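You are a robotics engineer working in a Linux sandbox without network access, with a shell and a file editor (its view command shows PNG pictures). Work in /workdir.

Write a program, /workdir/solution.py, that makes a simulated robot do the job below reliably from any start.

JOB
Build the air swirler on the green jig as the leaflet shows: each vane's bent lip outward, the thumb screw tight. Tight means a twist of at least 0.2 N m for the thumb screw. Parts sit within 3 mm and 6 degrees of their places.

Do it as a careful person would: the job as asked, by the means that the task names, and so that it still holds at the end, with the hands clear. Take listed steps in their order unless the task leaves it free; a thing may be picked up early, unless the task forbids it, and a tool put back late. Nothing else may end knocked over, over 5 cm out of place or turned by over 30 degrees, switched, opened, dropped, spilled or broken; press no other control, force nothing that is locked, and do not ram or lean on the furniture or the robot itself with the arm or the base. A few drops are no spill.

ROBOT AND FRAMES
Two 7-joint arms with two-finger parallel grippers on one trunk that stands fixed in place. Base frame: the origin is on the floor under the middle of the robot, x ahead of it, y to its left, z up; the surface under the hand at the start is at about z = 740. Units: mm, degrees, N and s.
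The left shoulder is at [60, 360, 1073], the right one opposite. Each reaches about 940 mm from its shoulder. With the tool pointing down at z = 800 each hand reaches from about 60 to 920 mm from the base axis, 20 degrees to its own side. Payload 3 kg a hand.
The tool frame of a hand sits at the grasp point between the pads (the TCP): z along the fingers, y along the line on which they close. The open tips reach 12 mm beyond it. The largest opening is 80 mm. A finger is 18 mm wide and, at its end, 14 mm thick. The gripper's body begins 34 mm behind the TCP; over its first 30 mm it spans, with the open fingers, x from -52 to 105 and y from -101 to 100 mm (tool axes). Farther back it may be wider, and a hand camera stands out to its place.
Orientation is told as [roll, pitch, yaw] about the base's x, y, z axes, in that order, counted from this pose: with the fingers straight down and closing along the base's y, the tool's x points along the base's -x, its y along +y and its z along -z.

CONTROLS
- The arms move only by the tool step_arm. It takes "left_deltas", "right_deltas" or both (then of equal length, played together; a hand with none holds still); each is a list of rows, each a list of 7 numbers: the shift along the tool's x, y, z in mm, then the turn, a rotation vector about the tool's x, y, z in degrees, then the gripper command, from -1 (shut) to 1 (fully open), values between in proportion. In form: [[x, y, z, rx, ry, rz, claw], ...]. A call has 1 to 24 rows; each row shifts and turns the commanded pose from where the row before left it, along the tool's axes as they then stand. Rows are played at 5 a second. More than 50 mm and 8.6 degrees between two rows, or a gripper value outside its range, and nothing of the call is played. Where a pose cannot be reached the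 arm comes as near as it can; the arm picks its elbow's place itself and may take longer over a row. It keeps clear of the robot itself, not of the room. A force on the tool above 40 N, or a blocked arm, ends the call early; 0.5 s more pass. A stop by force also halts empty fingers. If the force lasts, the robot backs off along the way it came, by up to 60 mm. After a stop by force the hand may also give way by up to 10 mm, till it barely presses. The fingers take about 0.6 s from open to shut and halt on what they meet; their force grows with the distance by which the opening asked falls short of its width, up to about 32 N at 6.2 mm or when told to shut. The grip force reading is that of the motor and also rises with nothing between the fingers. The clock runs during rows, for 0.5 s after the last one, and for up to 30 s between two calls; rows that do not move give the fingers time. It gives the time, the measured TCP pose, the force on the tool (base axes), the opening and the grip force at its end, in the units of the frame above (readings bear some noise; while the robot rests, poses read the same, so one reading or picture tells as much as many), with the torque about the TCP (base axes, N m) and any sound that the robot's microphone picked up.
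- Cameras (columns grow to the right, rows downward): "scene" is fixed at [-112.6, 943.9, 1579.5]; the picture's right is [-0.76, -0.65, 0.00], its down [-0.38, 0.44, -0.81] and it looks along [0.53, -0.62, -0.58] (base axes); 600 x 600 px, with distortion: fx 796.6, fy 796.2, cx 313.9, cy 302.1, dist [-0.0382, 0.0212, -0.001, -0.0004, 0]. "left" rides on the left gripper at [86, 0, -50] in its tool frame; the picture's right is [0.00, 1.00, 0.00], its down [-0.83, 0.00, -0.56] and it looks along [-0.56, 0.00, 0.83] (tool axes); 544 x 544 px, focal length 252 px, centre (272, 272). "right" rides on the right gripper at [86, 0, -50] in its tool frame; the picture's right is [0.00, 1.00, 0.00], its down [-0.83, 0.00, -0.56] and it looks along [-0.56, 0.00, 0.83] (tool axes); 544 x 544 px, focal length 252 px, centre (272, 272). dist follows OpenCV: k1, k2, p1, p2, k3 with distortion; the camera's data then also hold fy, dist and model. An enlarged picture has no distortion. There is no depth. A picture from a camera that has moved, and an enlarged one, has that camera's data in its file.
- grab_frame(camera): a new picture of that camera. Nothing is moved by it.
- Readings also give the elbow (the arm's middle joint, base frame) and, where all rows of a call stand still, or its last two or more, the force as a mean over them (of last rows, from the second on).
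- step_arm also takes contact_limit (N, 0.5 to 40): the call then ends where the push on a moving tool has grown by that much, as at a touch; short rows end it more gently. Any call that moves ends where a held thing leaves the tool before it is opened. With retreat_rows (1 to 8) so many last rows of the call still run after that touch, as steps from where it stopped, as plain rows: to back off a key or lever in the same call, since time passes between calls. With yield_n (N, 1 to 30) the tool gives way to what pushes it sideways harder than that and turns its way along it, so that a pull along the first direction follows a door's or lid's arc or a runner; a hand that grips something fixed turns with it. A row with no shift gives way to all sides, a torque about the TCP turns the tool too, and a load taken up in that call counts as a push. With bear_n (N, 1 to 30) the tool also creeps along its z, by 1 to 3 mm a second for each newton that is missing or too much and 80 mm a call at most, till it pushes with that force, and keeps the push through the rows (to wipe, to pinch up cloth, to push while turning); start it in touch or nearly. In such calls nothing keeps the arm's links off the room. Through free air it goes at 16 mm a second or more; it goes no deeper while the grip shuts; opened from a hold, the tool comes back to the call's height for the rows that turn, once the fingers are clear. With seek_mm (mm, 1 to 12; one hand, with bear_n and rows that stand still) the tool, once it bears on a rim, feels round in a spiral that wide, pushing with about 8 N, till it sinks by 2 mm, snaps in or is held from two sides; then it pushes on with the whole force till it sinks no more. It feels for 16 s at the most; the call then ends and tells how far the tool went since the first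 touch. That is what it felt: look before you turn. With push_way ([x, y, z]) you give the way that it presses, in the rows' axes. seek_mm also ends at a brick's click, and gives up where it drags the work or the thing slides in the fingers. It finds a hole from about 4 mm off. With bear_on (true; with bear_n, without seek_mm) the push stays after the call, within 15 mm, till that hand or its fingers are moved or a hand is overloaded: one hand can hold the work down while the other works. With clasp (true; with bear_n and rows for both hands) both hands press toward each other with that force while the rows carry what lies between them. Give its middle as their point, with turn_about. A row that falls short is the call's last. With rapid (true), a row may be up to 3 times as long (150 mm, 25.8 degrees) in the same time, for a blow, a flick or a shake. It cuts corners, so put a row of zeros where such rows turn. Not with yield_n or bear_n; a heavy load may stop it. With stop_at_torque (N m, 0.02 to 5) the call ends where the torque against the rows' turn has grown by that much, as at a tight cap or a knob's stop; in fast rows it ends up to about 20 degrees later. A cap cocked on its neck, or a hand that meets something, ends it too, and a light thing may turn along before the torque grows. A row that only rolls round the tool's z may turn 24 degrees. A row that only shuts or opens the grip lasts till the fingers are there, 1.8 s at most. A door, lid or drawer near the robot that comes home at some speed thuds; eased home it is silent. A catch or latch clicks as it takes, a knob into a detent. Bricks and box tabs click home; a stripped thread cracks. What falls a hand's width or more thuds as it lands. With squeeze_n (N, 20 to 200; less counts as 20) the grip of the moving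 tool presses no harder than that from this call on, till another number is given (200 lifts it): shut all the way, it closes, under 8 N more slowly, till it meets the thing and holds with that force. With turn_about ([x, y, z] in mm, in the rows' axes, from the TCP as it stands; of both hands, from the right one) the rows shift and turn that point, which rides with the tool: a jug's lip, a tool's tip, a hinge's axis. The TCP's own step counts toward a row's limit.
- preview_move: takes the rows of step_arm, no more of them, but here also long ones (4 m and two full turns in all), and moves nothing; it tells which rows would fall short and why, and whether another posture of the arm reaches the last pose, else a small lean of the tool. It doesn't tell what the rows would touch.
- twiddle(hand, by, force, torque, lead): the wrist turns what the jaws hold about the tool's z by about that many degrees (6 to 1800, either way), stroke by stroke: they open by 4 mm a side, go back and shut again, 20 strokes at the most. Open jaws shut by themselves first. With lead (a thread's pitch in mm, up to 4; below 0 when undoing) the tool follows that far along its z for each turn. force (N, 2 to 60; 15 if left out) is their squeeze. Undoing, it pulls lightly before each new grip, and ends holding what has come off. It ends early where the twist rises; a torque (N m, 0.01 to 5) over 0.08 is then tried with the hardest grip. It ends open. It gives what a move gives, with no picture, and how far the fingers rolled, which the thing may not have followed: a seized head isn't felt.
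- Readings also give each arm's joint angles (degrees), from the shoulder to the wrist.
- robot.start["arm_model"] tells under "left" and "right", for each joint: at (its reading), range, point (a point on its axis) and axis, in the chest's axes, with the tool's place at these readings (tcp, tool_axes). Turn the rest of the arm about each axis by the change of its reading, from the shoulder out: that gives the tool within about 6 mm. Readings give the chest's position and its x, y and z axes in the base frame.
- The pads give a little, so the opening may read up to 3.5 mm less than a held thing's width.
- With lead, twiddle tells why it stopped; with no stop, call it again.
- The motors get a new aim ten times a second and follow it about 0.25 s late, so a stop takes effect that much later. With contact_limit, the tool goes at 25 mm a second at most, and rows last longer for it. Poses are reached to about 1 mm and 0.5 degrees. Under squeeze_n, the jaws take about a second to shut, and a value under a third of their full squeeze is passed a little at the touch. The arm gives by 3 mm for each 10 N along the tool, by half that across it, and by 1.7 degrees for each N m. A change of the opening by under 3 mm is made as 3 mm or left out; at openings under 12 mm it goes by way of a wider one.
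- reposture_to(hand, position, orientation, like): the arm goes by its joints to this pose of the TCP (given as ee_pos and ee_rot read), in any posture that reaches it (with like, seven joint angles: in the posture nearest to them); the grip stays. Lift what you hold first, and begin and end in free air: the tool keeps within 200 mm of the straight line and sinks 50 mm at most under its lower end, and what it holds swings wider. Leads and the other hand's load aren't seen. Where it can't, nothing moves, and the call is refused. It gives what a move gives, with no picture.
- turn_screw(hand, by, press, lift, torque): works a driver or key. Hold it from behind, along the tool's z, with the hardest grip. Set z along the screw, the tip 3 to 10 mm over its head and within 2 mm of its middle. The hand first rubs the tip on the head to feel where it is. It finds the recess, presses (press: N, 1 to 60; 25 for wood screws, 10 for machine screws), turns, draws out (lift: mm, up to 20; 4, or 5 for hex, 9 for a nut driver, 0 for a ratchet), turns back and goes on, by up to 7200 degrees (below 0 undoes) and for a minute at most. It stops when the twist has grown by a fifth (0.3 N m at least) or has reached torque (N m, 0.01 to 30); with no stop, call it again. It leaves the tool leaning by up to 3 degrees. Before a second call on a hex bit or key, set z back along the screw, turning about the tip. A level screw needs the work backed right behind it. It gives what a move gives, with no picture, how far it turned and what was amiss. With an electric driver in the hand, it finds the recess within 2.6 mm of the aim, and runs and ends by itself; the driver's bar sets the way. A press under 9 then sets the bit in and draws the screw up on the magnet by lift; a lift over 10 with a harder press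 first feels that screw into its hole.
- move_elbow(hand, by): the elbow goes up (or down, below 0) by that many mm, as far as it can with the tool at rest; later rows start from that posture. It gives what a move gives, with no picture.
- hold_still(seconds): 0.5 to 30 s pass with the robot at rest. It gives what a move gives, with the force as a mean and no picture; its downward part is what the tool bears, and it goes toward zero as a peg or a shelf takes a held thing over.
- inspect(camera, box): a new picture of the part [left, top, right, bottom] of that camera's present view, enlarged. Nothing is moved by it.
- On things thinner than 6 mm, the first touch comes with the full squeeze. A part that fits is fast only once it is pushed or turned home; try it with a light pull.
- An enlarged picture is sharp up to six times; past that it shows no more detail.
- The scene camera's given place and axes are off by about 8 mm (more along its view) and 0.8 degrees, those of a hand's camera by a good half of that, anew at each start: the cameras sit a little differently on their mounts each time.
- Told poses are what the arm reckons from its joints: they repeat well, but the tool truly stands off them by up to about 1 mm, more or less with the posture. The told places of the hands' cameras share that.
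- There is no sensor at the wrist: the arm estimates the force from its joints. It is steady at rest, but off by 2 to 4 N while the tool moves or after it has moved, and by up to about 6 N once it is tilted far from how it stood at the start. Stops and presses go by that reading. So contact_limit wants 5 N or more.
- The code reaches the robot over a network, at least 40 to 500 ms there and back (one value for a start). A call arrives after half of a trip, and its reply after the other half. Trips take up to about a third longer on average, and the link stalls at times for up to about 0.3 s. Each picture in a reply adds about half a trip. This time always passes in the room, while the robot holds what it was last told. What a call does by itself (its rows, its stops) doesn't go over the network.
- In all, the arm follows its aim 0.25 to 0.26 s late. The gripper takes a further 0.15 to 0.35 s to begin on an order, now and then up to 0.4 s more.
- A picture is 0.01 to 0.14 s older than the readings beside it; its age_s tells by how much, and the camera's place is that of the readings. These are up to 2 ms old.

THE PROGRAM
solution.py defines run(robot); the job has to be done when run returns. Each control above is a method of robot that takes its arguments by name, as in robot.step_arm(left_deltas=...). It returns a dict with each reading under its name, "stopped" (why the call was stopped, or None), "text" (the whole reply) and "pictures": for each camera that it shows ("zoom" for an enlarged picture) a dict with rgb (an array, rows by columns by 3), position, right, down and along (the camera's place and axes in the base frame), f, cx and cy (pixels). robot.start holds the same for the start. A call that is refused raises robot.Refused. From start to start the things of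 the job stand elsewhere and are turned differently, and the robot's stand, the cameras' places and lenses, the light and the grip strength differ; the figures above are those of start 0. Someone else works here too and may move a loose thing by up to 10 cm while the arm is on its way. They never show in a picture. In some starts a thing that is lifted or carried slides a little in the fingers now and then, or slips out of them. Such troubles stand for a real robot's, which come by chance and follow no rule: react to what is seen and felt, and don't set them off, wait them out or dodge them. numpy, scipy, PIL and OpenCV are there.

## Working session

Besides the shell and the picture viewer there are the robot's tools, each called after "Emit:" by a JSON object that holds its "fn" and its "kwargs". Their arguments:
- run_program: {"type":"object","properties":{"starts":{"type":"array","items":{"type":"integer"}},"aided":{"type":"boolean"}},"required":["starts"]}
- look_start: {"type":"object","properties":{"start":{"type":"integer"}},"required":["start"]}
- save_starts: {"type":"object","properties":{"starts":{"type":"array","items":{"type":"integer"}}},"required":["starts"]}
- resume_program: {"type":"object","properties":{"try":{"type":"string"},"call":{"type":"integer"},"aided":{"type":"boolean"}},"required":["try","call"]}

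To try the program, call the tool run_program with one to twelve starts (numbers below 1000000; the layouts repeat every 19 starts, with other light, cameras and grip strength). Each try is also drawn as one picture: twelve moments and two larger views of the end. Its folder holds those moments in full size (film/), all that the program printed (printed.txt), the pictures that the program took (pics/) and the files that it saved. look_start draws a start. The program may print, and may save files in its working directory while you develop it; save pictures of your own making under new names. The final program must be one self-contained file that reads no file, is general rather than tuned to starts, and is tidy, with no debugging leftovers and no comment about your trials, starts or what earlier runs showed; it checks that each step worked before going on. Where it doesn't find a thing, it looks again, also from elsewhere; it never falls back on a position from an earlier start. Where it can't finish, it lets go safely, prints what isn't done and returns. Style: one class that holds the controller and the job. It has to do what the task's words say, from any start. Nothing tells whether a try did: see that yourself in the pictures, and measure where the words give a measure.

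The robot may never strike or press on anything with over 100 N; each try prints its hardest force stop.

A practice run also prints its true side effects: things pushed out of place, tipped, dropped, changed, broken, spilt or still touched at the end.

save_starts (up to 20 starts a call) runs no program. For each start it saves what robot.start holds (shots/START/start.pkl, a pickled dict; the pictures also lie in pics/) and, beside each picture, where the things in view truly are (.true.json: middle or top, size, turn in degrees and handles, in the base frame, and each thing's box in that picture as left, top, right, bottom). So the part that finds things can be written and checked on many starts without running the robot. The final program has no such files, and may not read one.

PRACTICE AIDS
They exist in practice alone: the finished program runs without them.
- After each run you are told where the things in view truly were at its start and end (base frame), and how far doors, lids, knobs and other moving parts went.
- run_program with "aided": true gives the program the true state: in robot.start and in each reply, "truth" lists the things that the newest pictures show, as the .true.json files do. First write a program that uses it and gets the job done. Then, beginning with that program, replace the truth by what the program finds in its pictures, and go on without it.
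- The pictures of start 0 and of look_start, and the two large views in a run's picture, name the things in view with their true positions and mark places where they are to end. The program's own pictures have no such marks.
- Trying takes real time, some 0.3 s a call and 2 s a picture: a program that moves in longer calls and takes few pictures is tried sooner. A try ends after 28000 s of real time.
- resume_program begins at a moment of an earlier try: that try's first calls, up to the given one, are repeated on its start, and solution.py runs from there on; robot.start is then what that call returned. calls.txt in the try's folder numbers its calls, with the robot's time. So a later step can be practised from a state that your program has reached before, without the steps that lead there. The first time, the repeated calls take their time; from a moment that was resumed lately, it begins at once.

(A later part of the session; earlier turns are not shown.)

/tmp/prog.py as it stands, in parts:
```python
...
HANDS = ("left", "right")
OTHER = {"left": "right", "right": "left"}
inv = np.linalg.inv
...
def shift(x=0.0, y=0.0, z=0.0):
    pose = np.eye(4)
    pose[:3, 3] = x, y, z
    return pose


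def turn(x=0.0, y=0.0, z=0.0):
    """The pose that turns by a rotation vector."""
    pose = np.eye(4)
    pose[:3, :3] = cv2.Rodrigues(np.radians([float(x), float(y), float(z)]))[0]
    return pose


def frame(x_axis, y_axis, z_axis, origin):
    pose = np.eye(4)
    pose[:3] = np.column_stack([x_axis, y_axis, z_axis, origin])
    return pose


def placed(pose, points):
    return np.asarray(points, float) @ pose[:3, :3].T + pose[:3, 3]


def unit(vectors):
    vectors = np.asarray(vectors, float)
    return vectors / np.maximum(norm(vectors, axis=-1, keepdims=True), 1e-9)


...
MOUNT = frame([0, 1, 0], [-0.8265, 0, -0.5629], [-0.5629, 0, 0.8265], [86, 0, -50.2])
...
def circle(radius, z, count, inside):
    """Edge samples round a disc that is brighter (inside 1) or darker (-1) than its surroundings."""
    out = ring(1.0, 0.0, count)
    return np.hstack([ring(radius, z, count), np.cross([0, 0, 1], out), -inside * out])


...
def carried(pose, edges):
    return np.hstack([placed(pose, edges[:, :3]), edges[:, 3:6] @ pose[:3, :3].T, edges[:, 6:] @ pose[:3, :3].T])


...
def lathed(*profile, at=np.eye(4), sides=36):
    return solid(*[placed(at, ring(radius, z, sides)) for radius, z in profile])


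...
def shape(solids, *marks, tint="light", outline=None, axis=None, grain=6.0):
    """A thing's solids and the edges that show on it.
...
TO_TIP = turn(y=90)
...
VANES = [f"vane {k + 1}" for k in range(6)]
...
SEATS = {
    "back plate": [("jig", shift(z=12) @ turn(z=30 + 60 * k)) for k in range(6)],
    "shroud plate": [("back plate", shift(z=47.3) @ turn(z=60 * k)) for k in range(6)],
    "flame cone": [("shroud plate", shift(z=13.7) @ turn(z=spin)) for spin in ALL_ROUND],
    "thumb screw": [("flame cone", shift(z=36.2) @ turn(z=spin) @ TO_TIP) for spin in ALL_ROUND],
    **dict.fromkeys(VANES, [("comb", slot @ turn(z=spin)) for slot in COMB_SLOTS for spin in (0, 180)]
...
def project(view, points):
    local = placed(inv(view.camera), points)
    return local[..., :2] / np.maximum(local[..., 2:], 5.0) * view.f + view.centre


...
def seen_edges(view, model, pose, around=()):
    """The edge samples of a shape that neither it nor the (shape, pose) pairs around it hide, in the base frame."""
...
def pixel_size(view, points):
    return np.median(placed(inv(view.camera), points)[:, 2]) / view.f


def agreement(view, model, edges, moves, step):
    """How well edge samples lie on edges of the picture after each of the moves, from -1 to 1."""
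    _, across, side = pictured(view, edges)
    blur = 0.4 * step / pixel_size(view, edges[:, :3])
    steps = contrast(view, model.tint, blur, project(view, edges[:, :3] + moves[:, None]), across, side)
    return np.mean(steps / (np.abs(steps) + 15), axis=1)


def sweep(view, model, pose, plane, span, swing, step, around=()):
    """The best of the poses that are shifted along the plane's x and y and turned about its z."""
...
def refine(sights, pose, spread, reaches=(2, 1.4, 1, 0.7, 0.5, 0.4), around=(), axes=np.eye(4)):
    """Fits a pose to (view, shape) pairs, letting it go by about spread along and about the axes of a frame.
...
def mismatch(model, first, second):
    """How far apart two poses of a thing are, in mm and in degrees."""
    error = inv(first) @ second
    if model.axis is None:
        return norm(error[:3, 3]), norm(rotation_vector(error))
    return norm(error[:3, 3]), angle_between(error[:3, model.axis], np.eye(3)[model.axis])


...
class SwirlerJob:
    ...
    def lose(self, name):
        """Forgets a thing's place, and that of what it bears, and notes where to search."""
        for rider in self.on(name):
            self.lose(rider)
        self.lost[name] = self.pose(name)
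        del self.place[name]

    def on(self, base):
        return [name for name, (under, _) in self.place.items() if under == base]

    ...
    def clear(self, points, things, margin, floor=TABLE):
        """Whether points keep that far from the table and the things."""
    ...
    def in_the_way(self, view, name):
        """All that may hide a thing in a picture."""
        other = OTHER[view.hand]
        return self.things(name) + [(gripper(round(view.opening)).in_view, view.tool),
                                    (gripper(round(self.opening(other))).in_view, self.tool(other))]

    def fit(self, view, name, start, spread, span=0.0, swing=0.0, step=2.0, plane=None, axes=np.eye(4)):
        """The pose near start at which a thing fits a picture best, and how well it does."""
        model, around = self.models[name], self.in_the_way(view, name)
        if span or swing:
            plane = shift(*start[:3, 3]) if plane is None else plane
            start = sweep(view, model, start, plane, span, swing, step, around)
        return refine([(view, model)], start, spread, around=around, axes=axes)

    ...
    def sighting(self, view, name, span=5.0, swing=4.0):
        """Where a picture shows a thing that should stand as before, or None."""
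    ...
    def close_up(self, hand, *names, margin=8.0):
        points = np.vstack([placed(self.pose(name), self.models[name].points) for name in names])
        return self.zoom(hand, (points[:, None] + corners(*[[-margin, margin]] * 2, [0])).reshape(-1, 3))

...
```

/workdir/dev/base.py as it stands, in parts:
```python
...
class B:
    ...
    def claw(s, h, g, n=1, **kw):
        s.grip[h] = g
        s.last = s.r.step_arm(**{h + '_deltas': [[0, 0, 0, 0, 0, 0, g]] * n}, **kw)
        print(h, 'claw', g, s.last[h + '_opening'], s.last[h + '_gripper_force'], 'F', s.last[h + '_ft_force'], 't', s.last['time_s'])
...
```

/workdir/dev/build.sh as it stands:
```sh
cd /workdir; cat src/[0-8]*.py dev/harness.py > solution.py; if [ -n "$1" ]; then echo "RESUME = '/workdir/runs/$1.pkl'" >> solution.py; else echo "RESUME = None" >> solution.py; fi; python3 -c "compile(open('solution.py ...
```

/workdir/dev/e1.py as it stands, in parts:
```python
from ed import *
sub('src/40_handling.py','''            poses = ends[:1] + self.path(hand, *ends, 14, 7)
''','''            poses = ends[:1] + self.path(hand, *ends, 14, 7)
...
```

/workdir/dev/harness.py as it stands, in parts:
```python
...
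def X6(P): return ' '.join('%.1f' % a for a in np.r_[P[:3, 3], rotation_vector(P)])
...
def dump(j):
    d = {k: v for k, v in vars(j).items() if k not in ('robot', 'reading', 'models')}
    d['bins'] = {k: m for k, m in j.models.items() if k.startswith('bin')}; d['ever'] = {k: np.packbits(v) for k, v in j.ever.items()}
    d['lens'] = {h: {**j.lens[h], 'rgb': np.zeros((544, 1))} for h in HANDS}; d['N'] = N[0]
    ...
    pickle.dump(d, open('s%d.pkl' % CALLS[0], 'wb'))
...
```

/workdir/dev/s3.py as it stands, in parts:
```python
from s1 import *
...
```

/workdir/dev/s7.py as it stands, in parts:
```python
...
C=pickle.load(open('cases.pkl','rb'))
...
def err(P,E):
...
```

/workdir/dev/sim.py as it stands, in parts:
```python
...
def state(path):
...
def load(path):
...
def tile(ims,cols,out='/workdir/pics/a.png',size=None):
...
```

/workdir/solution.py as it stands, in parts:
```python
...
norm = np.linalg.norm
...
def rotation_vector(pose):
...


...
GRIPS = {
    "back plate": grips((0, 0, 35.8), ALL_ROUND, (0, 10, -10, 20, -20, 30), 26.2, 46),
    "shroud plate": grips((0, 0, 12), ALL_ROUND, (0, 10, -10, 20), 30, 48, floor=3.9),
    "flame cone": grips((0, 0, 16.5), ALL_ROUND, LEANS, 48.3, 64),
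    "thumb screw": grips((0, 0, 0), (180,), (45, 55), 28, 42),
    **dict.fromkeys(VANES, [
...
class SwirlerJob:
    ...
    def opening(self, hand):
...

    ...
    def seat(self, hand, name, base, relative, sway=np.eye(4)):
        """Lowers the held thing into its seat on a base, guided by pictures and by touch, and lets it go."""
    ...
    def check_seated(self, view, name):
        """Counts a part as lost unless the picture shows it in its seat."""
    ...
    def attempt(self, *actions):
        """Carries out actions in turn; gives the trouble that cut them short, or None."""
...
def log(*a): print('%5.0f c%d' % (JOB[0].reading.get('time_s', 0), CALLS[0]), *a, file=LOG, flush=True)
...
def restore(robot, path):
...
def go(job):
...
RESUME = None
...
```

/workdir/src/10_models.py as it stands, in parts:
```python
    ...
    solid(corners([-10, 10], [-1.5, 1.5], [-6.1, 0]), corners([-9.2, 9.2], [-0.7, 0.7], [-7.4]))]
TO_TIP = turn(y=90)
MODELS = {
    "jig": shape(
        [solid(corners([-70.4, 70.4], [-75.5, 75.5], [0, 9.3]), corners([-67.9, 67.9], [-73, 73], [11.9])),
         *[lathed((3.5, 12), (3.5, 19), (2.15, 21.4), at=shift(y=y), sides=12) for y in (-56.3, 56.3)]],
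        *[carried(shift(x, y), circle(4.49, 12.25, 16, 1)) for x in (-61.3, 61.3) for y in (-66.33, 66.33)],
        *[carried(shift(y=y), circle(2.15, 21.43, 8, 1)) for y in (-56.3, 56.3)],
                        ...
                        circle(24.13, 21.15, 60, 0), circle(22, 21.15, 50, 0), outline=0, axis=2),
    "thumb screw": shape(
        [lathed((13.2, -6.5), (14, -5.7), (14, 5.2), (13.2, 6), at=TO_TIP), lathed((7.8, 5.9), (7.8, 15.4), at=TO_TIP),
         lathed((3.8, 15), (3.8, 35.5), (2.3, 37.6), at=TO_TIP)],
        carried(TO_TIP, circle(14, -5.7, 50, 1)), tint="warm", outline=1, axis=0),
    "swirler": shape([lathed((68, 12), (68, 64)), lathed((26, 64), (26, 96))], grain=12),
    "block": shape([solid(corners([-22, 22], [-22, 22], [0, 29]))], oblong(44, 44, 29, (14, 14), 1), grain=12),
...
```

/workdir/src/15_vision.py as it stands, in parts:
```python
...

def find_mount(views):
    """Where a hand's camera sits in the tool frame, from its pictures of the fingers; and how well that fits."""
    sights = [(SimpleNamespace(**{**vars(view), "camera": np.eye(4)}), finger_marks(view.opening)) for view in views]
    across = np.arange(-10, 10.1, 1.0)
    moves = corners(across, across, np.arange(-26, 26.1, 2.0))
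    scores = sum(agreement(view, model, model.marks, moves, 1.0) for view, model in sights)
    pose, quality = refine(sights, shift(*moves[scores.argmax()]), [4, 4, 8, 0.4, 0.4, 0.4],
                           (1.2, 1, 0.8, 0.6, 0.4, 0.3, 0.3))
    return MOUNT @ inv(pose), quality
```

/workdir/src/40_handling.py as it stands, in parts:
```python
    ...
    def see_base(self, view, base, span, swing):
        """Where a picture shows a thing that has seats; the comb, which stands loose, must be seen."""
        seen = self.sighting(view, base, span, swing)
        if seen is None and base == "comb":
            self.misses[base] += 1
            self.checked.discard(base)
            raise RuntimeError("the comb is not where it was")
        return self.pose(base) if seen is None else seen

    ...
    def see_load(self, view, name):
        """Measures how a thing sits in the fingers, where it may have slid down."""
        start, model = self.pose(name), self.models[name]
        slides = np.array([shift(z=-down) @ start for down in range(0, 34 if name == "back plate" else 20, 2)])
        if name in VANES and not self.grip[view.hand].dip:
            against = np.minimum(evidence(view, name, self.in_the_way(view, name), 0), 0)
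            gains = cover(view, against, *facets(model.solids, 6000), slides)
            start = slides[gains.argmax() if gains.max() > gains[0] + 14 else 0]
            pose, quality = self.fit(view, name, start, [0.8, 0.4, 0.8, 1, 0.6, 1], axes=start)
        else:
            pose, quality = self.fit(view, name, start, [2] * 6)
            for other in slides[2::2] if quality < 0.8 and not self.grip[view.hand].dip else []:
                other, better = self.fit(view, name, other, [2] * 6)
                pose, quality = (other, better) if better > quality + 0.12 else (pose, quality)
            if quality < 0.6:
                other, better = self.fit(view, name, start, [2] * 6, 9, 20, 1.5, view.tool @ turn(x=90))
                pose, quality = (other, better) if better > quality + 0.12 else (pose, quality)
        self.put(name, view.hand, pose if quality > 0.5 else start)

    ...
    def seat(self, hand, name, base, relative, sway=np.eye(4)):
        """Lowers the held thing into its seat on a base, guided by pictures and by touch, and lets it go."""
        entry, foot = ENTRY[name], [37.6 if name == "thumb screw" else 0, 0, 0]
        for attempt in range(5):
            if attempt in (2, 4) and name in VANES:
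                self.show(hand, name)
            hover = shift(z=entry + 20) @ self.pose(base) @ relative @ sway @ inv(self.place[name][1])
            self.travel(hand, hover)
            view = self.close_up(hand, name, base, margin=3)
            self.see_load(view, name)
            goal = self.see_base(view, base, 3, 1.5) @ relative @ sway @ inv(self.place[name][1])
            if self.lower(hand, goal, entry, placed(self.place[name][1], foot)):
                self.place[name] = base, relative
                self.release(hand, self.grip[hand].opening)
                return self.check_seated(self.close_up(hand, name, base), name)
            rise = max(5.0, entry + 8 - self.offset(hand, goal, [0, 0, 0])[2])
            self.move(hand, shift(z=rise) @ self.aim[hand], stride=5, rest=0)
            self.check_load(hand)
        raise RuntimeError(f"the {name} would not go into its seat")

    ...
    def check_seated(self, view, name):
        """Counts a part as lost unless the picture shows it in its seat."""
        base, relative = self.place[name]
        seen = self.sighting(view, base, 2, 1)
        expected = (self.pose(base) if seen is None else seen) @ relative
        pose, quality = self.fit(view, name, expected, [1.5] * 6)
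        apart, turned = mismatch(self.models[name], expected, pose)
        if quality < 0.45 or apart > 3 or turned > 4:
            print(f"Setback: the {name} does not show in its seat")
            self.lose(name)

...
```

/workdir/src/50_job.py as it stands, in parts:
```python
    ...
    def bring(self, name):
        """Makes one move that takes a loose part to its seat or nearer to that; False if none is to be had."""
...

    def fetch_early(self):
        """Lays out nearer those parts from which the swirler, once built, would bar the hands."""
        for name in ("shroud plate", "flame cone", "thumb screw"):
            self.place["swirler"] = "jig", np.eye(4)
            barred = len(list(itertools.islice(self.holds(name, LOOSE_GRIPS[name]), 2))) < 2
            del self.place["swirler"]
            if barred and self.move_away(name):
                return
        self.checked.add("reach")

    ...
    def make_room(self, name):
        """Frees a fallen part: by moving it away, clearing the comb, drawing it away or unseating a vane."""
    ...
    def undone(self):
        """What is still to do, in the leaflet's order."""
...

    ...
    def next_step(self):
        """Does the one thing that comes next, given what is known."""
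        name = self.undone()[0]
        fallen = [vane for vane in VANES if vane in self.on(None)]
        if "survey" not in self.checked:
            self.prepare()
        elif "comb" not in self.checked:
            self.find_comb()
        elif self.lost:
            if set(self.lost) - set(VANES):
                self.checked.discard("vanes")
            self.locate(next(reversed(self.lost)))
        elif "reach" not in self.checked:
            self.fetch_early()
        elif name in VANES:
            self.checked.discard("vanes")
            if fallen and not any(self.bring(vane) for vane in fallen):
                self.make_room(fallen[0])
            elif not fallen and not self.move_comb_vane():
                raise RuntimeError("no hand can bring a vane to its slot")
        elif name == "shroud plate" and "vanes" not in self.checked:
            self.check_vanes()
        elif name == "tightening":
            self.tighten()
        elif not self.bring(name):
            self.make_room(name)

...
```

```bash
cd /workdir/dev; cat > s9.py <<'EOF'
from s7 import *
def mk2(top=-6.5,rt=13.3,bot=6.15,rb=13.3,rc=7.9,zc=15.4,rs=3.85,tip=37.6,rh=14,n=(60,60,40,40),outline=0):
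    return shape([lathed((rt,top),(rh,top+.8),(rh,bot-.8),(rb,bot),at=TO_TIP),lathed((rc,5.9),(rc,zc),at=TO_TIP),lathed((rs,15),(rs,tip-2.1),(2.4,tip),at=TO_TIP)],
        *[carried(TO_TIP,circle(r,z,k,0)) for (r,z),k in zip(((rt,top),(rb,bot),(rc,bot),(rc,zc)),n) if k],outline=outline,axis=0)
def test(M,label):
    R=[]
    for tag,v,around,start,P,piv in C[:-1]:
        E,q=refine([(v,M)],P,[3,1,3,1,8,1],(1,.7,.5,.4,.4),around,P); R.append([piv,q,*err(P,E),*X6(inv(P)@E)[[0,2,4]]]); v.cache={}
    R=np.array(R); print(label,'q %.2f'%R[:,1].mean(),'tip rms %.2f max %.1f'%(np.sqrt((R[:,4]**2).mean()),np.abs(R[:,4]).max()),'ang %.2f'%np.sqrt((R[:,5]**2).mean()),
      ' | '.join('%.1f+-%.1f'%(r[:,4].mean(),r[:,4].std()) for lo,hi in ((-50,-25),(-25,-4),(-4,4),(4,16),(16,30),(30,60)) for r in [R[(R[:,0]>=lo)&(R[:,0]<hi)]]),flush=True)
if __name__=='__main__':
    for kw in ({},dict(rh=13.6),dict(rc=7.8),dict(rc=8.0),dict(rs=3.7),dict(rs=4.0),dict(bot=6.0),dict(bot=6.3),dict(top=-6.3),dict(top=-6.7),dict(rt=13.0),dict(rt=13.5),dict(rb=13.1),dict(rb=13.5),dict(zc=15.6),dict(tip=37.4),dict(tip=37.8),dict(n=(60,60,0,40)),dict(outline=None)):
        test(mk2(**kw),kw)
EOF
OMP_NUM_THREADS=1 python3 s9.py
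```

```text
{} q 0.89 tip rms 1.04 max 4.0 ang 0.82 -1.1+-0.3 | 0.0+-0.6 | -0.4+-0.9 | 0.3+-1.0 | 0.1+-1.7 | 0.5+-0.6
{'rh': 13.6} q 0.89 tip rms 1.05 max 4.0 ang 0.83 -1.2+-0.3 | 0.0+-0.6 | -0.4+-0.9 | 0.3+-1.0 | 0.1+-1.7 | 0.5+-0.6
{'rc': 7.8} q 0.89 tip rms 1.07 max 4.0 ang 0.88 -1.3+-0.3 | -0.1+-0.7 | -0.4+-0.9 | 0.3+-1.1 | -0.0+-1.7 | 0.4+-0.7
{'rc': 8.0} q 0.89 tip rms 1.03 max 3.9 ang 0.77 -0.8+-0.3 | 0.2+-0.5 | -0.5+-0.9 | 0.4+-1.0 | 0.1+-1.6 | 0.6+-0.6
{'rs': 3.7} q 0.90 tip rms 1.05 max 4.0 ang 0.83 -1.1+-0.3 | -0.0+-0.6 | -0.4+-0.9 | 0.3+-1.0 | 0.1+-1.7 | 0.5+-0.7
{'rs': 4.0} q 0.88 tip rms 1.03 max 4.0 ang 0.82 -0.9+-0.3 | 0.1+-0.6 | -0.4+-0.9 | 0.4+-1.1 | 0.1+-1.6 | 0.7+-0.6
{'bot': 6.0} q 0.89 tip rms 1.09 max 3.5 ang 0.92 -1.1+-0.3 | 0.2+-0.7 | -0.5+-1.0 | 0.6+-1.1 | 0.0+-1.6 | 0.5+-0.6
{'bot': 6.3} q 0.89 tip rms 0.95 max 4.1 ang 0.75 -1.1+-0.3 | -0.1+-0.6 | -0.4+-0.7 | -0.0+-0.9 | 0.1+-1.6 | 0.5+-0.6
{'top': -6.3} q 0.90 tip rms 0.96 max 3.2 ang 0.84 -1.1+-0.3 | -0.1+-0.5 | -0.4+-0.7 | 0.2+-1.2 | 0.1+-1.6 | 0.2+-0.7
{'top': -6.7} q 0.89 tip rms 1.09 max 3.2 ang 0.82 -1.1+-0.3 | 0.1+-0.7 | -0.6+-1.1 | 0.1+-1.0 | 0.2+-1.3 | 0.8+-0.6
{'rt': 13.0} q 0.89 tip rms 0.99 max 4.0 ang 0.85 -1.1+-0.3 | -0.1+-0.5 | -0.3+-0.7 | 0.5+-1.1 | 0.0+-1.7 | 0.3+-0.8
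{'rt': 13.5} q 0.89 tip rms 1.07 max 3.8 ang 0.82 -1.1+-0.3 | 0.1+-0.6 | -0.5+-0.9 | 0.3+-1.0 | 0.1+-1.6 | 0.7+-0.7
{'rb': 13.1} q 0.88 tip rms 1.06 max 3.7 ang 0.99 -1.4+-0.3 | -0.2+-0.7 | -0.4+-0.8 | 0.4+-1.1 | 0.0+-1.6 | 0.5+-0.6
{'rb': 13.5} q 0.89 tip rms 1.02 max 4.1 ang 0.67 -0.6+-0.3 | 0.3+-0.5 | -0.5+-0.9 | 0.3+-1.0 | 0.1+-1.6 | 0.5+-0.6
{'zc': 15.6} q 0.85 tip rms 1.01 max 3.7 ang 0.93 -1.2+-0.3 | -0.1+-0.7 | -0.4+-0.8 | 0.4+-0.9 | 0.1+-1.6 | 0.6+-0.5
{'tip': 37.4} q 0.89 tip rms 0.90 max 3.6 ang 0.77 -1.1+-0.3 | -0.3+-0.6 | -0.2+-0.5 | -0.1+-0.9 | -0.3+-1.7 | 0.3+-0.7
{'tip': 37.8} q 0.89 tip rms 1.27 max 4.2 ang 0.92 -1.0+-0.3 | 0.2+-0.7 | -0.7+-1.2 | 0.8+-1.2 | 0.5+-1.6 | 0.7+-0.7
{'n': (60, 60, 0, 40)} q 0.90 tip rms 1.03 max 4.0 ang 0.84 -1.1+-0.3 | 0.0+-0.6 | -0.4+-0.9 | 0.4+-1.0 | 0.1+-1.7 | 0.5+-0.6
{'outline': None} q 0.90 tip rms 1.42 max 4.3 ang 0.95 -1.2+-0.3 | -0.1+-0.7 | -0.5+-1.0 | 1.0+-1.4 | 0.4+-2.4 | 1.4+-1.5
```

```bash
cd /workdir/dev; cat > s10.py <<'EOF'
from s9 import *
M=mk2(top=-6.4,bot=6.25,rb=13.4,tip=37.45,rc=7.95)
def cands(v,around,start):
    out=[]
    tool=v.tool; plane=shift(*(start-tool)[:3,3])@tool@turn(x=90)
    def judge(E):
        e=seen_edges(v,M,E,around); return agreement(v,M,e,np.zeros((1,3)),.5)[0]
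    E,q=refine([(v,M)],start,[1,.5,.15,1,.2,.5],(1.4,1,.7,.5,.4),around,start); out.append((E,q,judge(E)))
    for a in range(-54,55,6):
        S=sweep(v,M,plane@turn(z=a)@inv(plane)@start,plane,8,0,1.0,around)
        E,q=refine([(v,M)],S,[3,1,3,1,8,1],(1.4,1,.7,.5,.4,.4),around,S); out.append((E,q,judge(E)))
    return out
if __name__=='__main__':
    R=[]; t=time.time(); k=int(sys.argv[1])
    for tag,v,around,start,P,piv in C[k::2]:
        R.append((tag,piv,P,start,cands(v,around,start))); v.cache={}
    pickle.dump(R,open('cand%d.pkl'%k,'wb')); print((time.time()-t)/len(R))
EOF
export OMP_NUM_THREADS=1; python3 s10.py 0 & python3 s10.py 1; wait
cat > s11.py <<'EOF'
from s7 import *
R=pickle.load(open('cand0.pkl','rb'))+pickle.load(open('cand1.pkl','rb'))
for wq,wa,bonus in ((1,0,0),(0,1,0),(1,1,0),(1,1,.05),(1,2,.1),(1,1,.1),(1,0,.05),(1,0,.1)):
    E=[];bad=[]
    for tag,piv,P,start,c in R:
        k=np.argmax([wq*q+wa*a+bonus*(i==0) for i,(_,q,a) in enumerate(c)]); e=err(P,c[k][0])
        if tag=='160': s160=(X6(inv(P)@c[k][0]),round(c[k][1],2)); continue
        E.append(e[2])
        if abs(e[2])>2.3 or abs(e[0])>1.5: bad.append('%s p%.0f e%.1f,%.1f q%.2f'%(tag[-10:],piv,e[0],e[2],c[k][1]))
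    print(wq,wa,bonus,'rms %.2f'%np.sqrt(np.mean(np.square(E))),s160,bad)
EOF
python3 s11.py
```

```text
0.5848918423723819
0.5976731812252718
1 0 0 rms 0.99 (array([  0.8,  -0.2, -12.6,  -0.1,  18.7,  -0.4]), np.float64(0.89)) ['tart152/29 p0 e-0.2,4.0 q0.95', 'tart124/59 p19 e-0.6,2.8 q0.85', 'tart124/44 p21 e-1.0,2.3 q0.86']
0 1 0 rms 1.08 (array([  0.8,  -0.2, -12.6,  -0.1,  18.7,  -0.4]), np.float64(0.89)) ['tart152/29 p0 e-0.2,4.0 q0.95', 'tart124/53 p48 e0.2,3.5 q0.79', 'tart124/44 p21 e0.5,2.9 q0.83', 'tart163/42 p13 e-0.1,2.8 q0.90', 'tart163/60 p22 e1.4,2.7 q0.83']
1 1 0 rms 1.07 (array([  0.8,  -0.2, -12.6,  -0.1,  18.7,  -0.4]), np.float64(0.89)) ['tart152/29 p0 e-0.2,4.0 q0.95', 'tart124/53 p48 e0.2,3.5 q0.79', 'tart124/59 p19 e-0.6,2.8 q0.85', 'tart152/52 p48 e0.4,3.3 q0.83', 'tart124/44 p21 e-1.0,2.3 q0.86']
1 1 0.05 rms 1.05 (array([  0.8,  -0.2, -12.6,  -0.1,  18.7,  -0.4]), np.float64(0.89)) ['tart152/29 p0 e-0.2,4.0 q0.95', 'tart124/53 p48 e0.2,3.5 q0.79', 'tart124/59 p19 e-0.6,2.8 q0.85', 'tart152/52 p48 e0.4,3.3 q0.83', 'tart124/44 p21 e-1.0,2.3 q0.86']
1 2 0.1 rms 1.04 (array([  0.8,  -0.2, -12.6,  -0.1,  18.7,  -0.4]), np.float64(0.89)) ['tart152/29 p0 e-0.2,4.0 q0.95', 'tart124/53 p48 e0.2,3.5 q0.79', 'tart124/59 p19 e-0.6,2.8 q0.85', 'tart152/52 p48 e0.4,3.3 q0.83', 'tart124/44 p21 e-1.0,2.3 q0.86', 'tart163/60 p22 e1.4,2.7 q0.83']
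1 1 0.1 rms 1.02 (array([  0.8,  -0.2, -12.6,  -0.1,  18.7,  -0.4]), np.float64(0.89)) ['tart152/29 p0 e-0.2,4.0 q0.95', 'tart124/53 p48 e0.2,3.5 q0.79', 'tart124/59 p19 e-0.6,2.8 q0.85', 'tart152/52 p48 e0.4,3.3 q0.83', 'tart124/44 p21 e-1.0,2.3 q0.86']
1 0 0.05 rms 0.95 (array([  0.8,  -0.2, -12.6,  -0.1,  18.7,  -0.4]), np.float64(0.89)) ['tart152/29 p0 e-0.2,4.0 q0.95', 'tart124/59 p19 e-0.6,2.8 q0.85', 'tart124/44 p21 e-1.0,2.3 q0.86']
1 0 0.1 rms 0.92 (array([  0.8,  -0.2, -12.6,  -0.1,  18.7,  -0.4]), np.float64(0.89)) ['tart152/29 p0 e-0.2,4.0 q0.95', 'tart124/59 p19 e-0.6,2.8 q0.85', 'tart124/44 p21 e-1.0,2.3 q0.86']
```

```bash
cd /workdir/dev; cat > s12.py <<'EOF'
from s10 import *
R=pickle.load(open('cand0.pkl','rb'))+pickle.load(open('cand1.pkl','rb')); ims=[]
for want in ('160','041_start124/59','041_start124/53'):
    tag,piv,P,start,c=next(r for r in R if r[0]==want); _,v,around,*_=next(x for x in C if x[0]==want)
    E=max(c,key=lambda x:x[1])[0]; print(sorted([(round(q,2),X6(inv(P)@e)[[0,2,4]].tolist()) for e,q,a in c])[-5:])
    cc=project(v,placed(E,[[13,0,0]]))[0]; s=int(30/pixel_size(v,E[None,:3,3])); k=560/(2*s)
    A=np.array([[k,0,-(cc[0]-s)*k],[0,k,-(cc[1]-s)*k]]); im=cv2.warpAffine(v.rgb,A,(560,560),flags=cv2.INTER_CUBIC); im=(255*(im/255.)**.7).astype('u1')
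    for p in project(v,seen_edges(v,M,E,around)[:,:3]): cv2.circle(im,tuple(np.round(A@np.r_[p,1]*16).astype(int).tolist()),16,(0,255,255),-1,cv2.LINE_AA,4)
    ims.append(im)
tile(ims,3)
EOF
python3 s12.py
```

```text
[(np.float64(0.51), [8.5, -3.6, 47.9]), (np.float64(0.58), [7.9, -2.9, 41.3]), (np.float64(0.59), [1.7, -11.1, 9.2]), (np.float64(0.63), [0.9, -7.3, 22.5]), (np.float64(0.89), [0.8, -12.6, 18.7])]
[(np.float64(0.57), [1.3, 4.8, -0.1]), (np.float64(0.61), [1.6, 3.9, -0.3]), (np.float64(0.76), [-0.3, 2.0, -0.2]), (np.float64(0.81), [0.0, 2.3, -0.1]), (np.float64(0.85), [-0.6, 1.1, 0.3])]
[(np.float64(0.39), [2.9, 8.7, -0.2]), (np.float64(0.6), [1.8, 7.8, -0.1]), (np.float64(0.69), [-0.9, 0.6, -0.0]), (np.float64(0.79), [-0.7, 0.4, -0.1]), (np.float64(0.79), [0.2, 1.4, 0.5])]
```

View /workdir/pics/a.png

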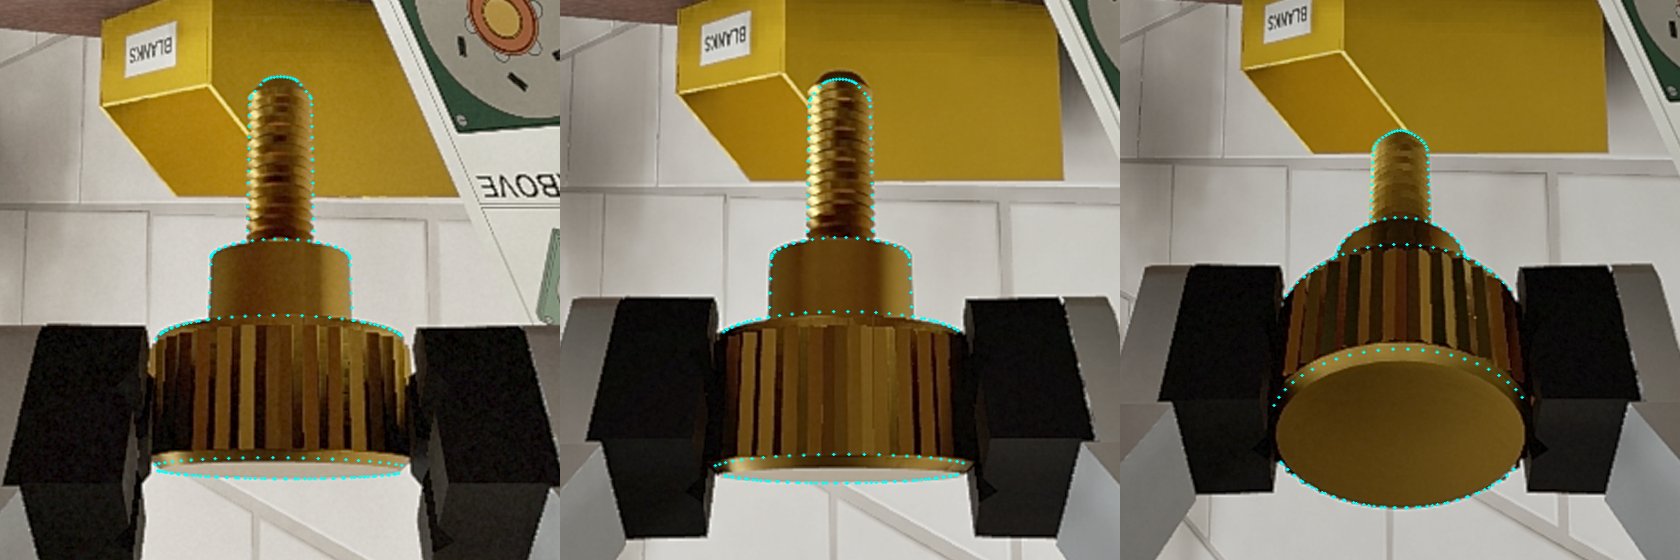

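```bash
cd /workdir; cp -r src dev/src_v3; python3 - <<'EOF'
def sub(f,a,b):
    s=open('src/'+f).read(); assert s.count(a)==1,(f,a,s.count(a)); open('src/'+f,'w').write(s.replace(a,b))
sub('10_models.py','''TO_TIP = turn(y=90)
''','''TO_TIP = turn(y=90)
SCREW_SOLIDS = [lathed(*profile, at=TO_TIP) for profile in (
    [(13.1, -6.5), (14, -5.7), (14, 5.2), (13.3, 6.15)], [(7.85, 5.9), (7.85, 15.4)],
    [(3.8, 15), (3.8, 35.4), (2.3, 37.5)])]
''')
sub('10_models.py','''    "thumb screw": shape(
        [lathed((13.2, -6.5), (14, -5.7), (14, 5.2), (13.2, 6), at=TO_TIP), lathed((7.8, 5.9), (7.8, 15.4), at=TO_TIP),
         lathed((3.8, 15), (3.8, 35.5), (2.3, 37.6), at=TO_TIP)],
        carried(TO_TIP, circle(14, -5.7, 50, 1)), tint="warm", outline=1, axis=0),
''','''    "thumb screw": shape(SCREW_SOLIDS, carried(TO_TIP, circle(14, -5.7, 50, 1)), tint="warm", outline=1, axis=0),
    "held screw": shape(SCREW_SOLIDS, *[carried(TO_TIP, circle(*rim, 0)) for rim in (
        (13.0, -6.45, 60), (13.4, 6.25, 60), (7.95, 6.25, 40), (7.95, 15.4, 40))], outline=0, axis=0),
''')
sub('40_handling.py','''            pose, quality = self.fit(view, name, start, [0.8, 0.4, 0.8, 1, 0.6, 1], axes=start)
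        else:
''','''            pose, quality = self.fit(view, name, start, [0.8, 0.4, 0.8, 1, 0.6, 1], axes=start)
        elif name == "thumb screw":
            pose, quality = fit_held_screw(view, start, self.in_the_way(view, name))
        else:
''')
sub('40_handling.py','''"""Measures how a thing sits in the fingers, where it may have slid down."""''','''"""Measures how a thing sits in the fingers, where it may have slid or swung down."""''')
sub('15_vision.py','''def find_mount(views):''','''def fit_held_screw(view, start, around):
    """The pose of the screw between the pads, however it has swung there, and how well that fits.

    The hand's camera looks along the way that it swings, so it is the rims of head and collar that show it.
    """
    model, reaches = MODELS["held screw"], (1.4, 1, 0.7, 0.5, 0.4)
    pose, quality = refine([(view, model)], start, [0.5, 0.5, 0.2, 0.3, 0.3, 0.3], reaches, around, view.tool)
    plane, found = shift(*(start - view.tool)[:3, 3]) @ view.tool @ turn(x=90), [(pose, quality + 0.1)]
    for angle in range(-90, 43, 6):
        swung = sweep(view, model, plane @ turn(z=angle) @ inv(plane) @ start, plane, 12, 0, 1, around)
        found.append(refine([(view, model)], swung, [3, 1, 3, 1, 8, 1], reaches + (0.4,), around, view.tool))
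    return max(found, key=lambda fit: fit[1])


def find_mount(views):''')
EOF
cd dev; cat > s13.py <<'EOF'
from s7 import *
k=int(sys.argv[1]); E=[]; t=time.time(); Q=[]
for tag,v,around,start,P,piv in C[k::2]:
    F,q=fit_held_screw(v,start,around); v.cache={}; e=err(P,F); Q.append(q)
    if tag=='160': print(tag,X6(inv(P)@F),q); continue
    E.append((piv,e[2]))
    if abs(e[2])>2 or abs(e[0])>1.5: print('%s p%.0f e%.1f,%.1f q%.2f'%(tag[-14:],piv,e[0],e[2],q))
E=np.array(E); z=np.abs(E[:,0])<3
print('rms still %.2f swung %.2f'%(np.sqrt((E[z,1]**2).mean()),np.sqrt((E[~z,1]**2).mean())),'minq %.2f'%min(Q),'t %.1f'%((time.time()-t)/len(E)))
plane=start@shift(); pl=shift(*(start-v.tool)[:3,3])@v.tool@turn(x=90); print('angle -20 gives',X6(inv(start)@pl@turn(z=-20)@inv(pl)@start))
EOF
export OMP_NUM_THREADS=1; python3 s13.py 0 & python3 s13.py 1; wait
```

```text
39_start152/29 p0 e-0.1,3.8 q0.94
41_start124/47 p25 e-0.7,3.1 q0.88
41_start124/59 p19 e-0.5,3.0 q0.82
41_start152/40 p14 e0.9,2.0 q0.83
41_start158/51 p20 e-1.0,-2.4 q0.83
160 [  0.8  -0.2 -12.8  -0.1  18.6  -0.4] 0.9488372093023256
rms still 0.80 swung 1.18 minq 0.71 t 0.7
angle -20 gives [  0.  -0.   0.  -0. -20.  -0.]
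41_start124/44 p21 e-1.0,2.4 q0.83
41_start152/43 p18 e-0.6,-2.1 q0.85
41_start155/57 p9 e-0.2,-2.1 q0.88
41_start158/54 p28 e-0.5,2.1 q0.85
41_start163/54 p48 e-0.5,-2.2 q0.71
rms still 0.32 swung 1.17 minq 0.71 t 0.7
angle -20 gives [  0.  -0.  -0.   0. -20.   0.]
```

```bash
cd /workdir; sed -i 's/range(-90, 43, 6)/range(-90, 91, 6)/' src/15_vision.py; cd dev; cat > s14.py <<'EOF'
from s7 import *
base=[(13.0,-6.45,60),(13.4,6.25,60),(7.95,6.25,40),(7.95,15.4,40)]
V={'base':base,'tip':base+[(3.9,35.4,16),(2.4,37.5,14)],'tip2':base+[(3.9,35.2,20)],'knurl':base+[(13.9,-5.6,50)],'both':base+[(13.9,-5.6,50),(3.9,35.4,16),(2.4,37.5,14)],'r12.7':[(12.7,-6.45,60)]+base[1:]}
for key in list(V)[int(sys.argv[1])::2]:
    MODELS['held screw']=shape(SCREW_SOLIDS,*[carried(TO_TIP,circle(*r,0)) for r in V[key]],outline=0,axis=0); E=[]
    for tag,v,around,start,P,piv in C[:-1]:
        if piv>3 and piv<30 or piv==0 and len(E)%3==0: F,q=fit_held_screw(v,start,around); v.cache={}; E.append((piv,err(P,F)[2],q))
    E=np.array(E); print(key,len(E),'rms %.2f'%np.sqrt((E[:,1]**2).mean()),np.sort(np.abs(E[:,1]))[-5:].round(1),'q %.2f'%E[:,2].min(),flush=True)
EOF
export OMP_NUM_THREADS=1; python3 s14.py 0 & python3 s14.py 1; wait
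```

```text
base 31 rms 1.69 [2.4 2.4 3.  3.1 3.8] q 0.78
tip 31 rms 1.83 [2.5 2.6 3.2 3.3 4.5] q 0.79
tip2 31 rms 1.77 [2.2 2.4 3.  3.1 4.7] q 0.79
knurl 31 rms 1.63 [2.2 2.2 2.4 2.5 4.3] q 0.78
r12.7 31 rms 1.69 [2.3 2.4 2.7 3.  3.1] q 0.80
both 31 rms 1.60 [2.3 2.3 2.4 2.5 4.4] q 0.76
```

```bash
cd /workdir/runs; for f in 02[4-9]*/log.txt 03[0-3]*/log.txt; do awk -v f=$f '/> seat .* thumb screw/{p=1;s=""} p&&/fit v[0-9]+ flame/{s=s" "$7} /< bring|! seat/{if(p)printf "%s;", s; p=0}' $f; done; echo; cd ../dev; cat > s15.py <<'EOF'
from sim import *
def raw(run,n,opening,hand,mount=MOUNT):
    d=json.load(open('/workdir/runs/%s/pics/%s_zoom.json'%(run,n))); cam=frame(unit(d['right']),unit(d['down']),unit(d['along']),d['position']); tool=cam@inv(MOUNT)
    return SimpleNamespace(rgb=cv2.imread('/workdir/runs/%s/pics/%s_zoom.png'%(run,n))[...,::-1].copy(),f=d['f'],centre=np.array([d['cx'],d['cy']])-.5,hand=hand,tool=tool,camera=tool@mount,opening=opening,cache={})
j=state('038_start160/s226'); print(j.place.keys(), X6(j.pose('flame cone')))
place=dict(j.place)
for n in ('292','303','517','519','521'):
  for hand in HANDS:
    j.place=dict(place); v=raw('035_start160',n,42,hand,j.mount[hand]); j.reading[OTHER[hand]+'_ee_pos']=[700,380*(1 if hand=='right' else -1),1050]
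    print(n,hand,[round(j.fit(v,'flame cone',j.pose('flame cone'),[4, 4, 0.8, 0.3, 0.3, 3],s,0,1.5)[1],2) for s in (2,3)],end='; ')
EOF
python3 s15.py
```

```text
 q0.91 q0.97; q0.85 q0.89;; q0.82 q0.88; q0.87 q0.89; q0.91 q0.92;; q0.92 q0.94;; q0.82 q0.96; q0.88 q0.92 q0.93; q0.85 q0.96;; q0.90 q0.74;; q0.84 q0.98; q0.83 q0.97; q0.84 q0.83; q0.82 q0.88; q0.87 q0.96; q0.89 q0.96;;; q0.94 q0.98; q0.89 q0.97; q0.78 q0.80; q0.87 q0.97; q0.86 q0.94; q0.88 q0.87; q0.91 q0.94; q0.81 q0.91; q0.88 q0.95; q0.83 q0.81; q0.89 q0.94; q0.86 q0.94; q0.89 q0.89;;; q0.86 q0.92; q0.88 q0.91; q0.90 q0.95; q0.86 q0.86;; q0.79 q0.95;;; q0.94 q0.90; q0.92 q0.90; q0.91 q0.95;; q0.83 q0.78;; q0.84 q0.96; q0.83 q0.89; q0.77 q0.96; q0.83 q0.97; q0.85 q0.89 q0.91; q0.89 q0.97;
dict_keys(['comb', 'vane 1', 'vane 2', 'vane 3', 'vane 4', 'vane 5', 'vane 6', 'leaflet', 'jig', 'back plate', 'shroud plate', 'flame cone', 'thumb screw', 'block', 'bin 14', 'bin 15', 'bin 16']) [650.5  69.1 813.    0.    0.  -59.8]
292 left [np.float64(0.87), np.float64(0.87)]; 292 right [np.float64(0.27), np.float64(0.27)]; 303 left [np.float64(0.24), np.float64(0.24)]; 303 right [np.float64(0.13), np.float64(0.13)]; 517 left [np.float64(0.0), np.float64(0.0)]; 517 right [np.float64(0.0), np.float64(0.0)]; 519 left [np.float64(0.0), np.float64(0.0)]; 519 right [np.float64(0.0), np.float64(0.0)]; 521 left [np.float64(0.27), np.float64(0.27)]; 521 right [np.float64(0.37), np.float64(0.37)]; 
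```

```bash
cd /workdir; python3 - <<'EOF'
def sub(f,a,b):
    s=open('src/'+f).read(); assert s.count(a)==1,(f,a,s.count(a)); open('src/'+f,'w').write(s.replace(a,b))
sub('40_handling.py','''        """Where a picture shows a thing that has seats; the comb, which stands loose, must be seen."""
        seen = self.sighting(view, base, span, swing)
        if seen is None and base == "comb":
            self.misses[base] += 1
            self.checked.discard(base)
            raise RuntimeError("the comb is not where it was")
''','''        """Where a picture shows a thing that has seats; the comb and the cone, which move easily, must be seen."""
        seen = self.sighting(view, base, span, swing)
        if seen is None and base in ("comb", "flame cone"):
            self.misses[base] += 1
            if base == "comb":
                self.checked.discard(base)
            else:
                self.lose(base)
            raise RuntimeError(f"the {base} is not where it was")
''')
sub('40_handling.py','''        seen = self.sighting(view, base, 2, 1)
        expected = (self.pose(base) if seen is None else seen) @ relative
''','''        expected = self.see_base(view, base, 2, 1) @ relative
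''')
sub('40_handling.py','''            view = self.close_up(hand, name, base, margin=3)
            self.see_load(view, name)
''','''            view, before = self.close_up(hand, name, base, margin=3), self.pose(name)
            self.see_load(view, name)
            if mismatch(self.models[name], before, self.pose(name))[1] > 8:
                continue
''')
sub('50_job.py','''    def fetch_early(self):''','''    def obstacle(self, name):
        """A loose part that lies in the way of this one's seat, or None."""
        base, relative = SEATS[name][0]
        room = [(self.models[name], shift(z=height) @ self.pose(base) @ relative) for height in (0, 15, 30)]
        return next((other for other in self.on(None) if other in SEATS and other != name
                     and not self.clear(placed(self.pose(other), self.models[other].points), room, 1, 0)), None)

    def fetch_early(self):''')
sub('50_job.py','''        elif not self.bring(name):
''','''        elif self.obstacle(name):
            self.make_room(self.obstacle(name))
        elif not self.bring(name):
''')
EOF
cd dev; cat > s16.py <<'EOF'
from sim import *
n=0
for f in sorted(glob.glob('/workdir/runs/0[23][0-9]*/s*.pkl')):
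    if f[14:17]<'026' or f[14:17]>'033': continue
    try: j=state(f[14:-4])
    except Exception as e: continue
    if j.lost or 'survey' not in j.checked: continue
    name=j.undone()[0]
    if name in VANES or name=='tightening': continue
    n+=1; o=j.obstacle(name)
    if o: print(f[14:],name,o,X6(j.pose(o)))
print(n)
EOF
OMP_NUM_THREADS=1 python3 s16.py
```

```text
303
```

```bash
cd /workdir; cat > dev/r160.py <<'EOF'

def run(robot):
    j = JOB[0] = restore(robot, RESUME); name = 'thumb screw'
    j.aim = {h: j.tool(h) for h in HANDS}; j.claw = {h: j.opening(h) / 40 - 1 for h in HANDS}
    held = j.opening('left') < 30
    j.grip['left'] = GRIPS[name][0]
    now = j.tool('left') @ inv(GRIPS[name][0].pose)
    base, rel = min(SEATS[name], key=lambda s: norm(rotation_vector(inv(j.pose(s[0]) @ s[1]) @ now)))
    if held:
        j.claw['left'] = -1.; j.place[name] = 'left', inv(GRIPS[name][0].pose)
        log('first', j.attempt(lambda: j.seat('left', name, base, rel)))
    else:
        j.place[name] = base, rel
        log('first', j.attempt(lambda: j.check_seated(j.close_up('left', name, base), name)))
    go(j)
EOF
sh dev/build.sh 038_start160/s226; cat dev/r160.py >> solution.py; python3 -c "compile(open('solution.py').read(),'s','exec')"
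```

```text
(no output)
```

Emit:
{"fn": "resume_program", "kwargs": {"try": "035_start160", "call": 249}}

```text
start 160: the program ran to its end; ended at 688 s after 29 calls; force stops 0; side effects: none; picture: runs/042_start160/film.png
truly, at the start (base frame, mm): back plate middle [625.0, 297.0, 773.0], turned -23.0 degrees; swirl vane middle [547.0, -88.0, 769.0], turned -35.0 degrees; swirl vane middle [526.0, -117.0, 769.0], turned -35.0 degrees; swirl vane middle [505.0, -147.0, 769.0], turned -35.0 degrees; swirl vane middle [484.0, -176.0, 769.0], turned -35.0 degrees; swirl vane middle [463.0, -206.0, 769.0], turned -35.0 degrees; swirl vane middle [443.0, -235.0, 769.0], turned -35.0 degrees; shroud plate middle [630.0, 548.0, 747.0], turned -51.0 degrees; flame cone middle [539.0, 57.0, 750.0], turned 8.0 degrees; thumb screw middle [675.0, -51.0, 754.0], turned -50.0 degrees; swirler leaflet middle [908.0, 58.0, 873.0], turned -93.0 degrees; vane comb middle [490.0, -162.0, 745.0], turned -125.0 degrees; screw block middle [720.0, -200.0, 754.0], turned -90.0 degrees
truly, at the end (base frame, mm): back plate middle [650.0, 70.0, 785.0], turned -30.0 degrees; swirl vane middle [609.0, 74.0, 781.0], turned -139.0 degrees; swirl vane middle [626.0, 36.0, 781.0], turned -79.0 degrees; swirl vane middle [691.0, 66.0, 781.0], turned 40.0 degrees; swirl vane middle [674.0, 103.0, 781.0], turned 100.0 degrees; swirl vane middle [633.0, 107.0, 781.0], turned 160.0 degrees; shroud plate middle [650.0, 69.0, 806.0], turned -90.0 degrees; flame cone middle [650.0, 70.0, 824.0], turned 68.0 degrees; thumb screw middle [650.0, 70.0, 826.0], turned 88.0 degrees; screw block middle [720.0, -200.0, 754.0], turned -90.0 degrees; parts bin middle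 [940.0, -400.0, 800.0], turned -94.0 degrees; parts bin middle [940.0, 540.0, 800.0], turned -87.0 degrees; vane comb middle [490.0, -161.0, 745.0], turned -125.0 degrees; swirler leaflet middle [908.0, 58.0, 873.0], turned -93.0 degrees
END 687.5
```

```bash
cd /workdir/runs; grep -E "^ +[0-9]+ c" 042_start160/log.txt | cut -c1-150 | head -24
```

```text
  470 c226 > seat left thumb screw flame cone <0 0 36 h180 l90>
  476 c230   fit v52 flame cone q0.95 d -0.1 -0.3 0.4 0.1 -0.1 -0.0 <650 69 813 h-60 l0>
  476 c230 > lower left <643 81 857 h120 l27> 14.5 [ 8.2  0.4 46.6]
  480 c231   offset [ 0.08 -0.19 -0.3 ]
  482 c232   offset [-0.19 -0.43  0.6 ]
  483 c233   offset [-0.09 -0.33  0.1 ]
  487 c234   eased [642.7  82.1 857.8] F [-3.99  3.66  4.43] open 25.8
  487 c234   offset [-0.69  1.67  0.4 ]
  487 c234   offset [-0.69  1.67  0.4 ]
  487 c234 < lower True cpu 0.0
  492 c238   fit v53 flame cone q0.96 d -0.6 -0.2 0.5 -0.0 -0.1 0.0 <650 69 814 h-60 l0>
  492 c238   fit v53 thumb screw q0.87 d -0.5 -0.1 0.8 -0.0 -0.4 0.4 <649 70 850 h174 l90>
  492 c238 first None
  492 c238 > tighten
  495 c240   fit v54 flame cone q0.99 d 0.0 -0.0 0.2 -0.0 -0.0 -0.0 <650 69 813 h-60 l0>
  499 c241   offset [-0.67  0.62  0.65]
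  501 c242   offset [ 0.13 -0.18 -0.05]
  569 c244   call twiddle None | fingers rolled: 1070.0 strokes: 7
  575 c246   eased [649.7  69.7 852.4] F [-0.86  0.25  0.72] open 41.4
  641 c247   call twiddle None | fingers rolled: 1070.0 strokes: 7
  648 c249   eased [649.1  69.6 850. ] F [-0.29  0.45  0.66] open 41.6
  678 c250   call twiddle the twist at the wrist rose to the torque asked for | fingers rolled: 221.0 strokes: 4
  683 c254   fit v55 flame cone q1.00 d -0.5 0.4 0.2 -0.0 -0.0 0.0 <650 70 813 h-60 l0>
  683 c254   fit v55 thumb screw q0.25 d 0.6 0.1 -0.1 0.0 0.0 -0.1 <650 70 849 h-146 l90>
```

Emit:
{"fn": "resume_program", "kwargs": {"try": "035_start160", "call": 259}}

```text
start 160: the program ran to its end; ended at 1380 s after 318 calls; force stops 0; side effects: none; picture: runs/043_start160/film.png
truly, at the start (base frame, mm): back plate middle [625.0, 297.0, 773.0], turned -23.0 degrees; swirl vane middle [547.0, -88.0, 769.0], turned -35.0 degrees; swirl vane middle [526.0, -117.0, 769.0], turned -35.0 degrees; swirl vane middle [505.0, -147.0, 769.0], turned -35.0 degrees; swirl vane middle [484.0, -176.0, 769.0], turned -35.0 degrees; swirl vane middle [463.0, -206.0, 769.0], turned -35.0 degrees; swirl vane middle [443.0, -235.0, 769.0], turned -35.0 degrees; shroud plate middle [630.0, 548.0, 747.0], turned -51.0 degrees; flame cone middle [539.0, 57.0, 750.0], turned 8.0 degrees; thumb screw middle [675.0, -51.0, 754.0], turned -50.0 degrees; swirler leaflet middle [908.0, 58.0, 873.0], turned -93.0 degrees; vane comb middle [490.0, -162.0, 745.0], turned -125.0 degrees; screw block middle [720.0, -200.0, 754.0], turned -90.0 degrees
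truly, at the end (base frame, mm): back plate middle [650.0, 70.0, 785.0], turned -30.0 degrees; swirl vane middle [609.0, 73.0, 781.0], turned -138.0 degrees; swirl vane middle [668.0, 33.0, 781.0], turned -19.0 degrees; swirl vane middle [626.0, 36.0, 781.0], turned -78.0 degrees; swirl vane middle [691.0, 67.0, 781.0], turned 41.0 degrees; swirl vane middle [673.0, 104.0, 781.0], turned 101.0 degrees; swirl vane middle [632.0, 107.0, 781.0], turned 161.0 degrees; shroud plate middle [650.0, 70.0, 806.0], turned -90.0 degrees; flame cone middle [650.0, 70.0, 824.0], turned 27.0 degrees; thumb screw middle [650.0, 70.0, 826.0], turned 168.0 degrees; screw block middle [720.0, -200.0, 754.0], turned -90.0 degrees; parts bin middle [940.0, -400.0, 800.0], turned -94.0 degrees; parts bin middle [940.0, 540.0, 800.0], turned -87.0 degrees; vane comb middle [490.0, -161.0, 745.0], turned -125.0 degrees; swirler leaflet middle [908.0, 58.0, 873.0], turned -93.0 degrees
Setback: the fingers did not get hold of the thumb screw
END 1380.0
```

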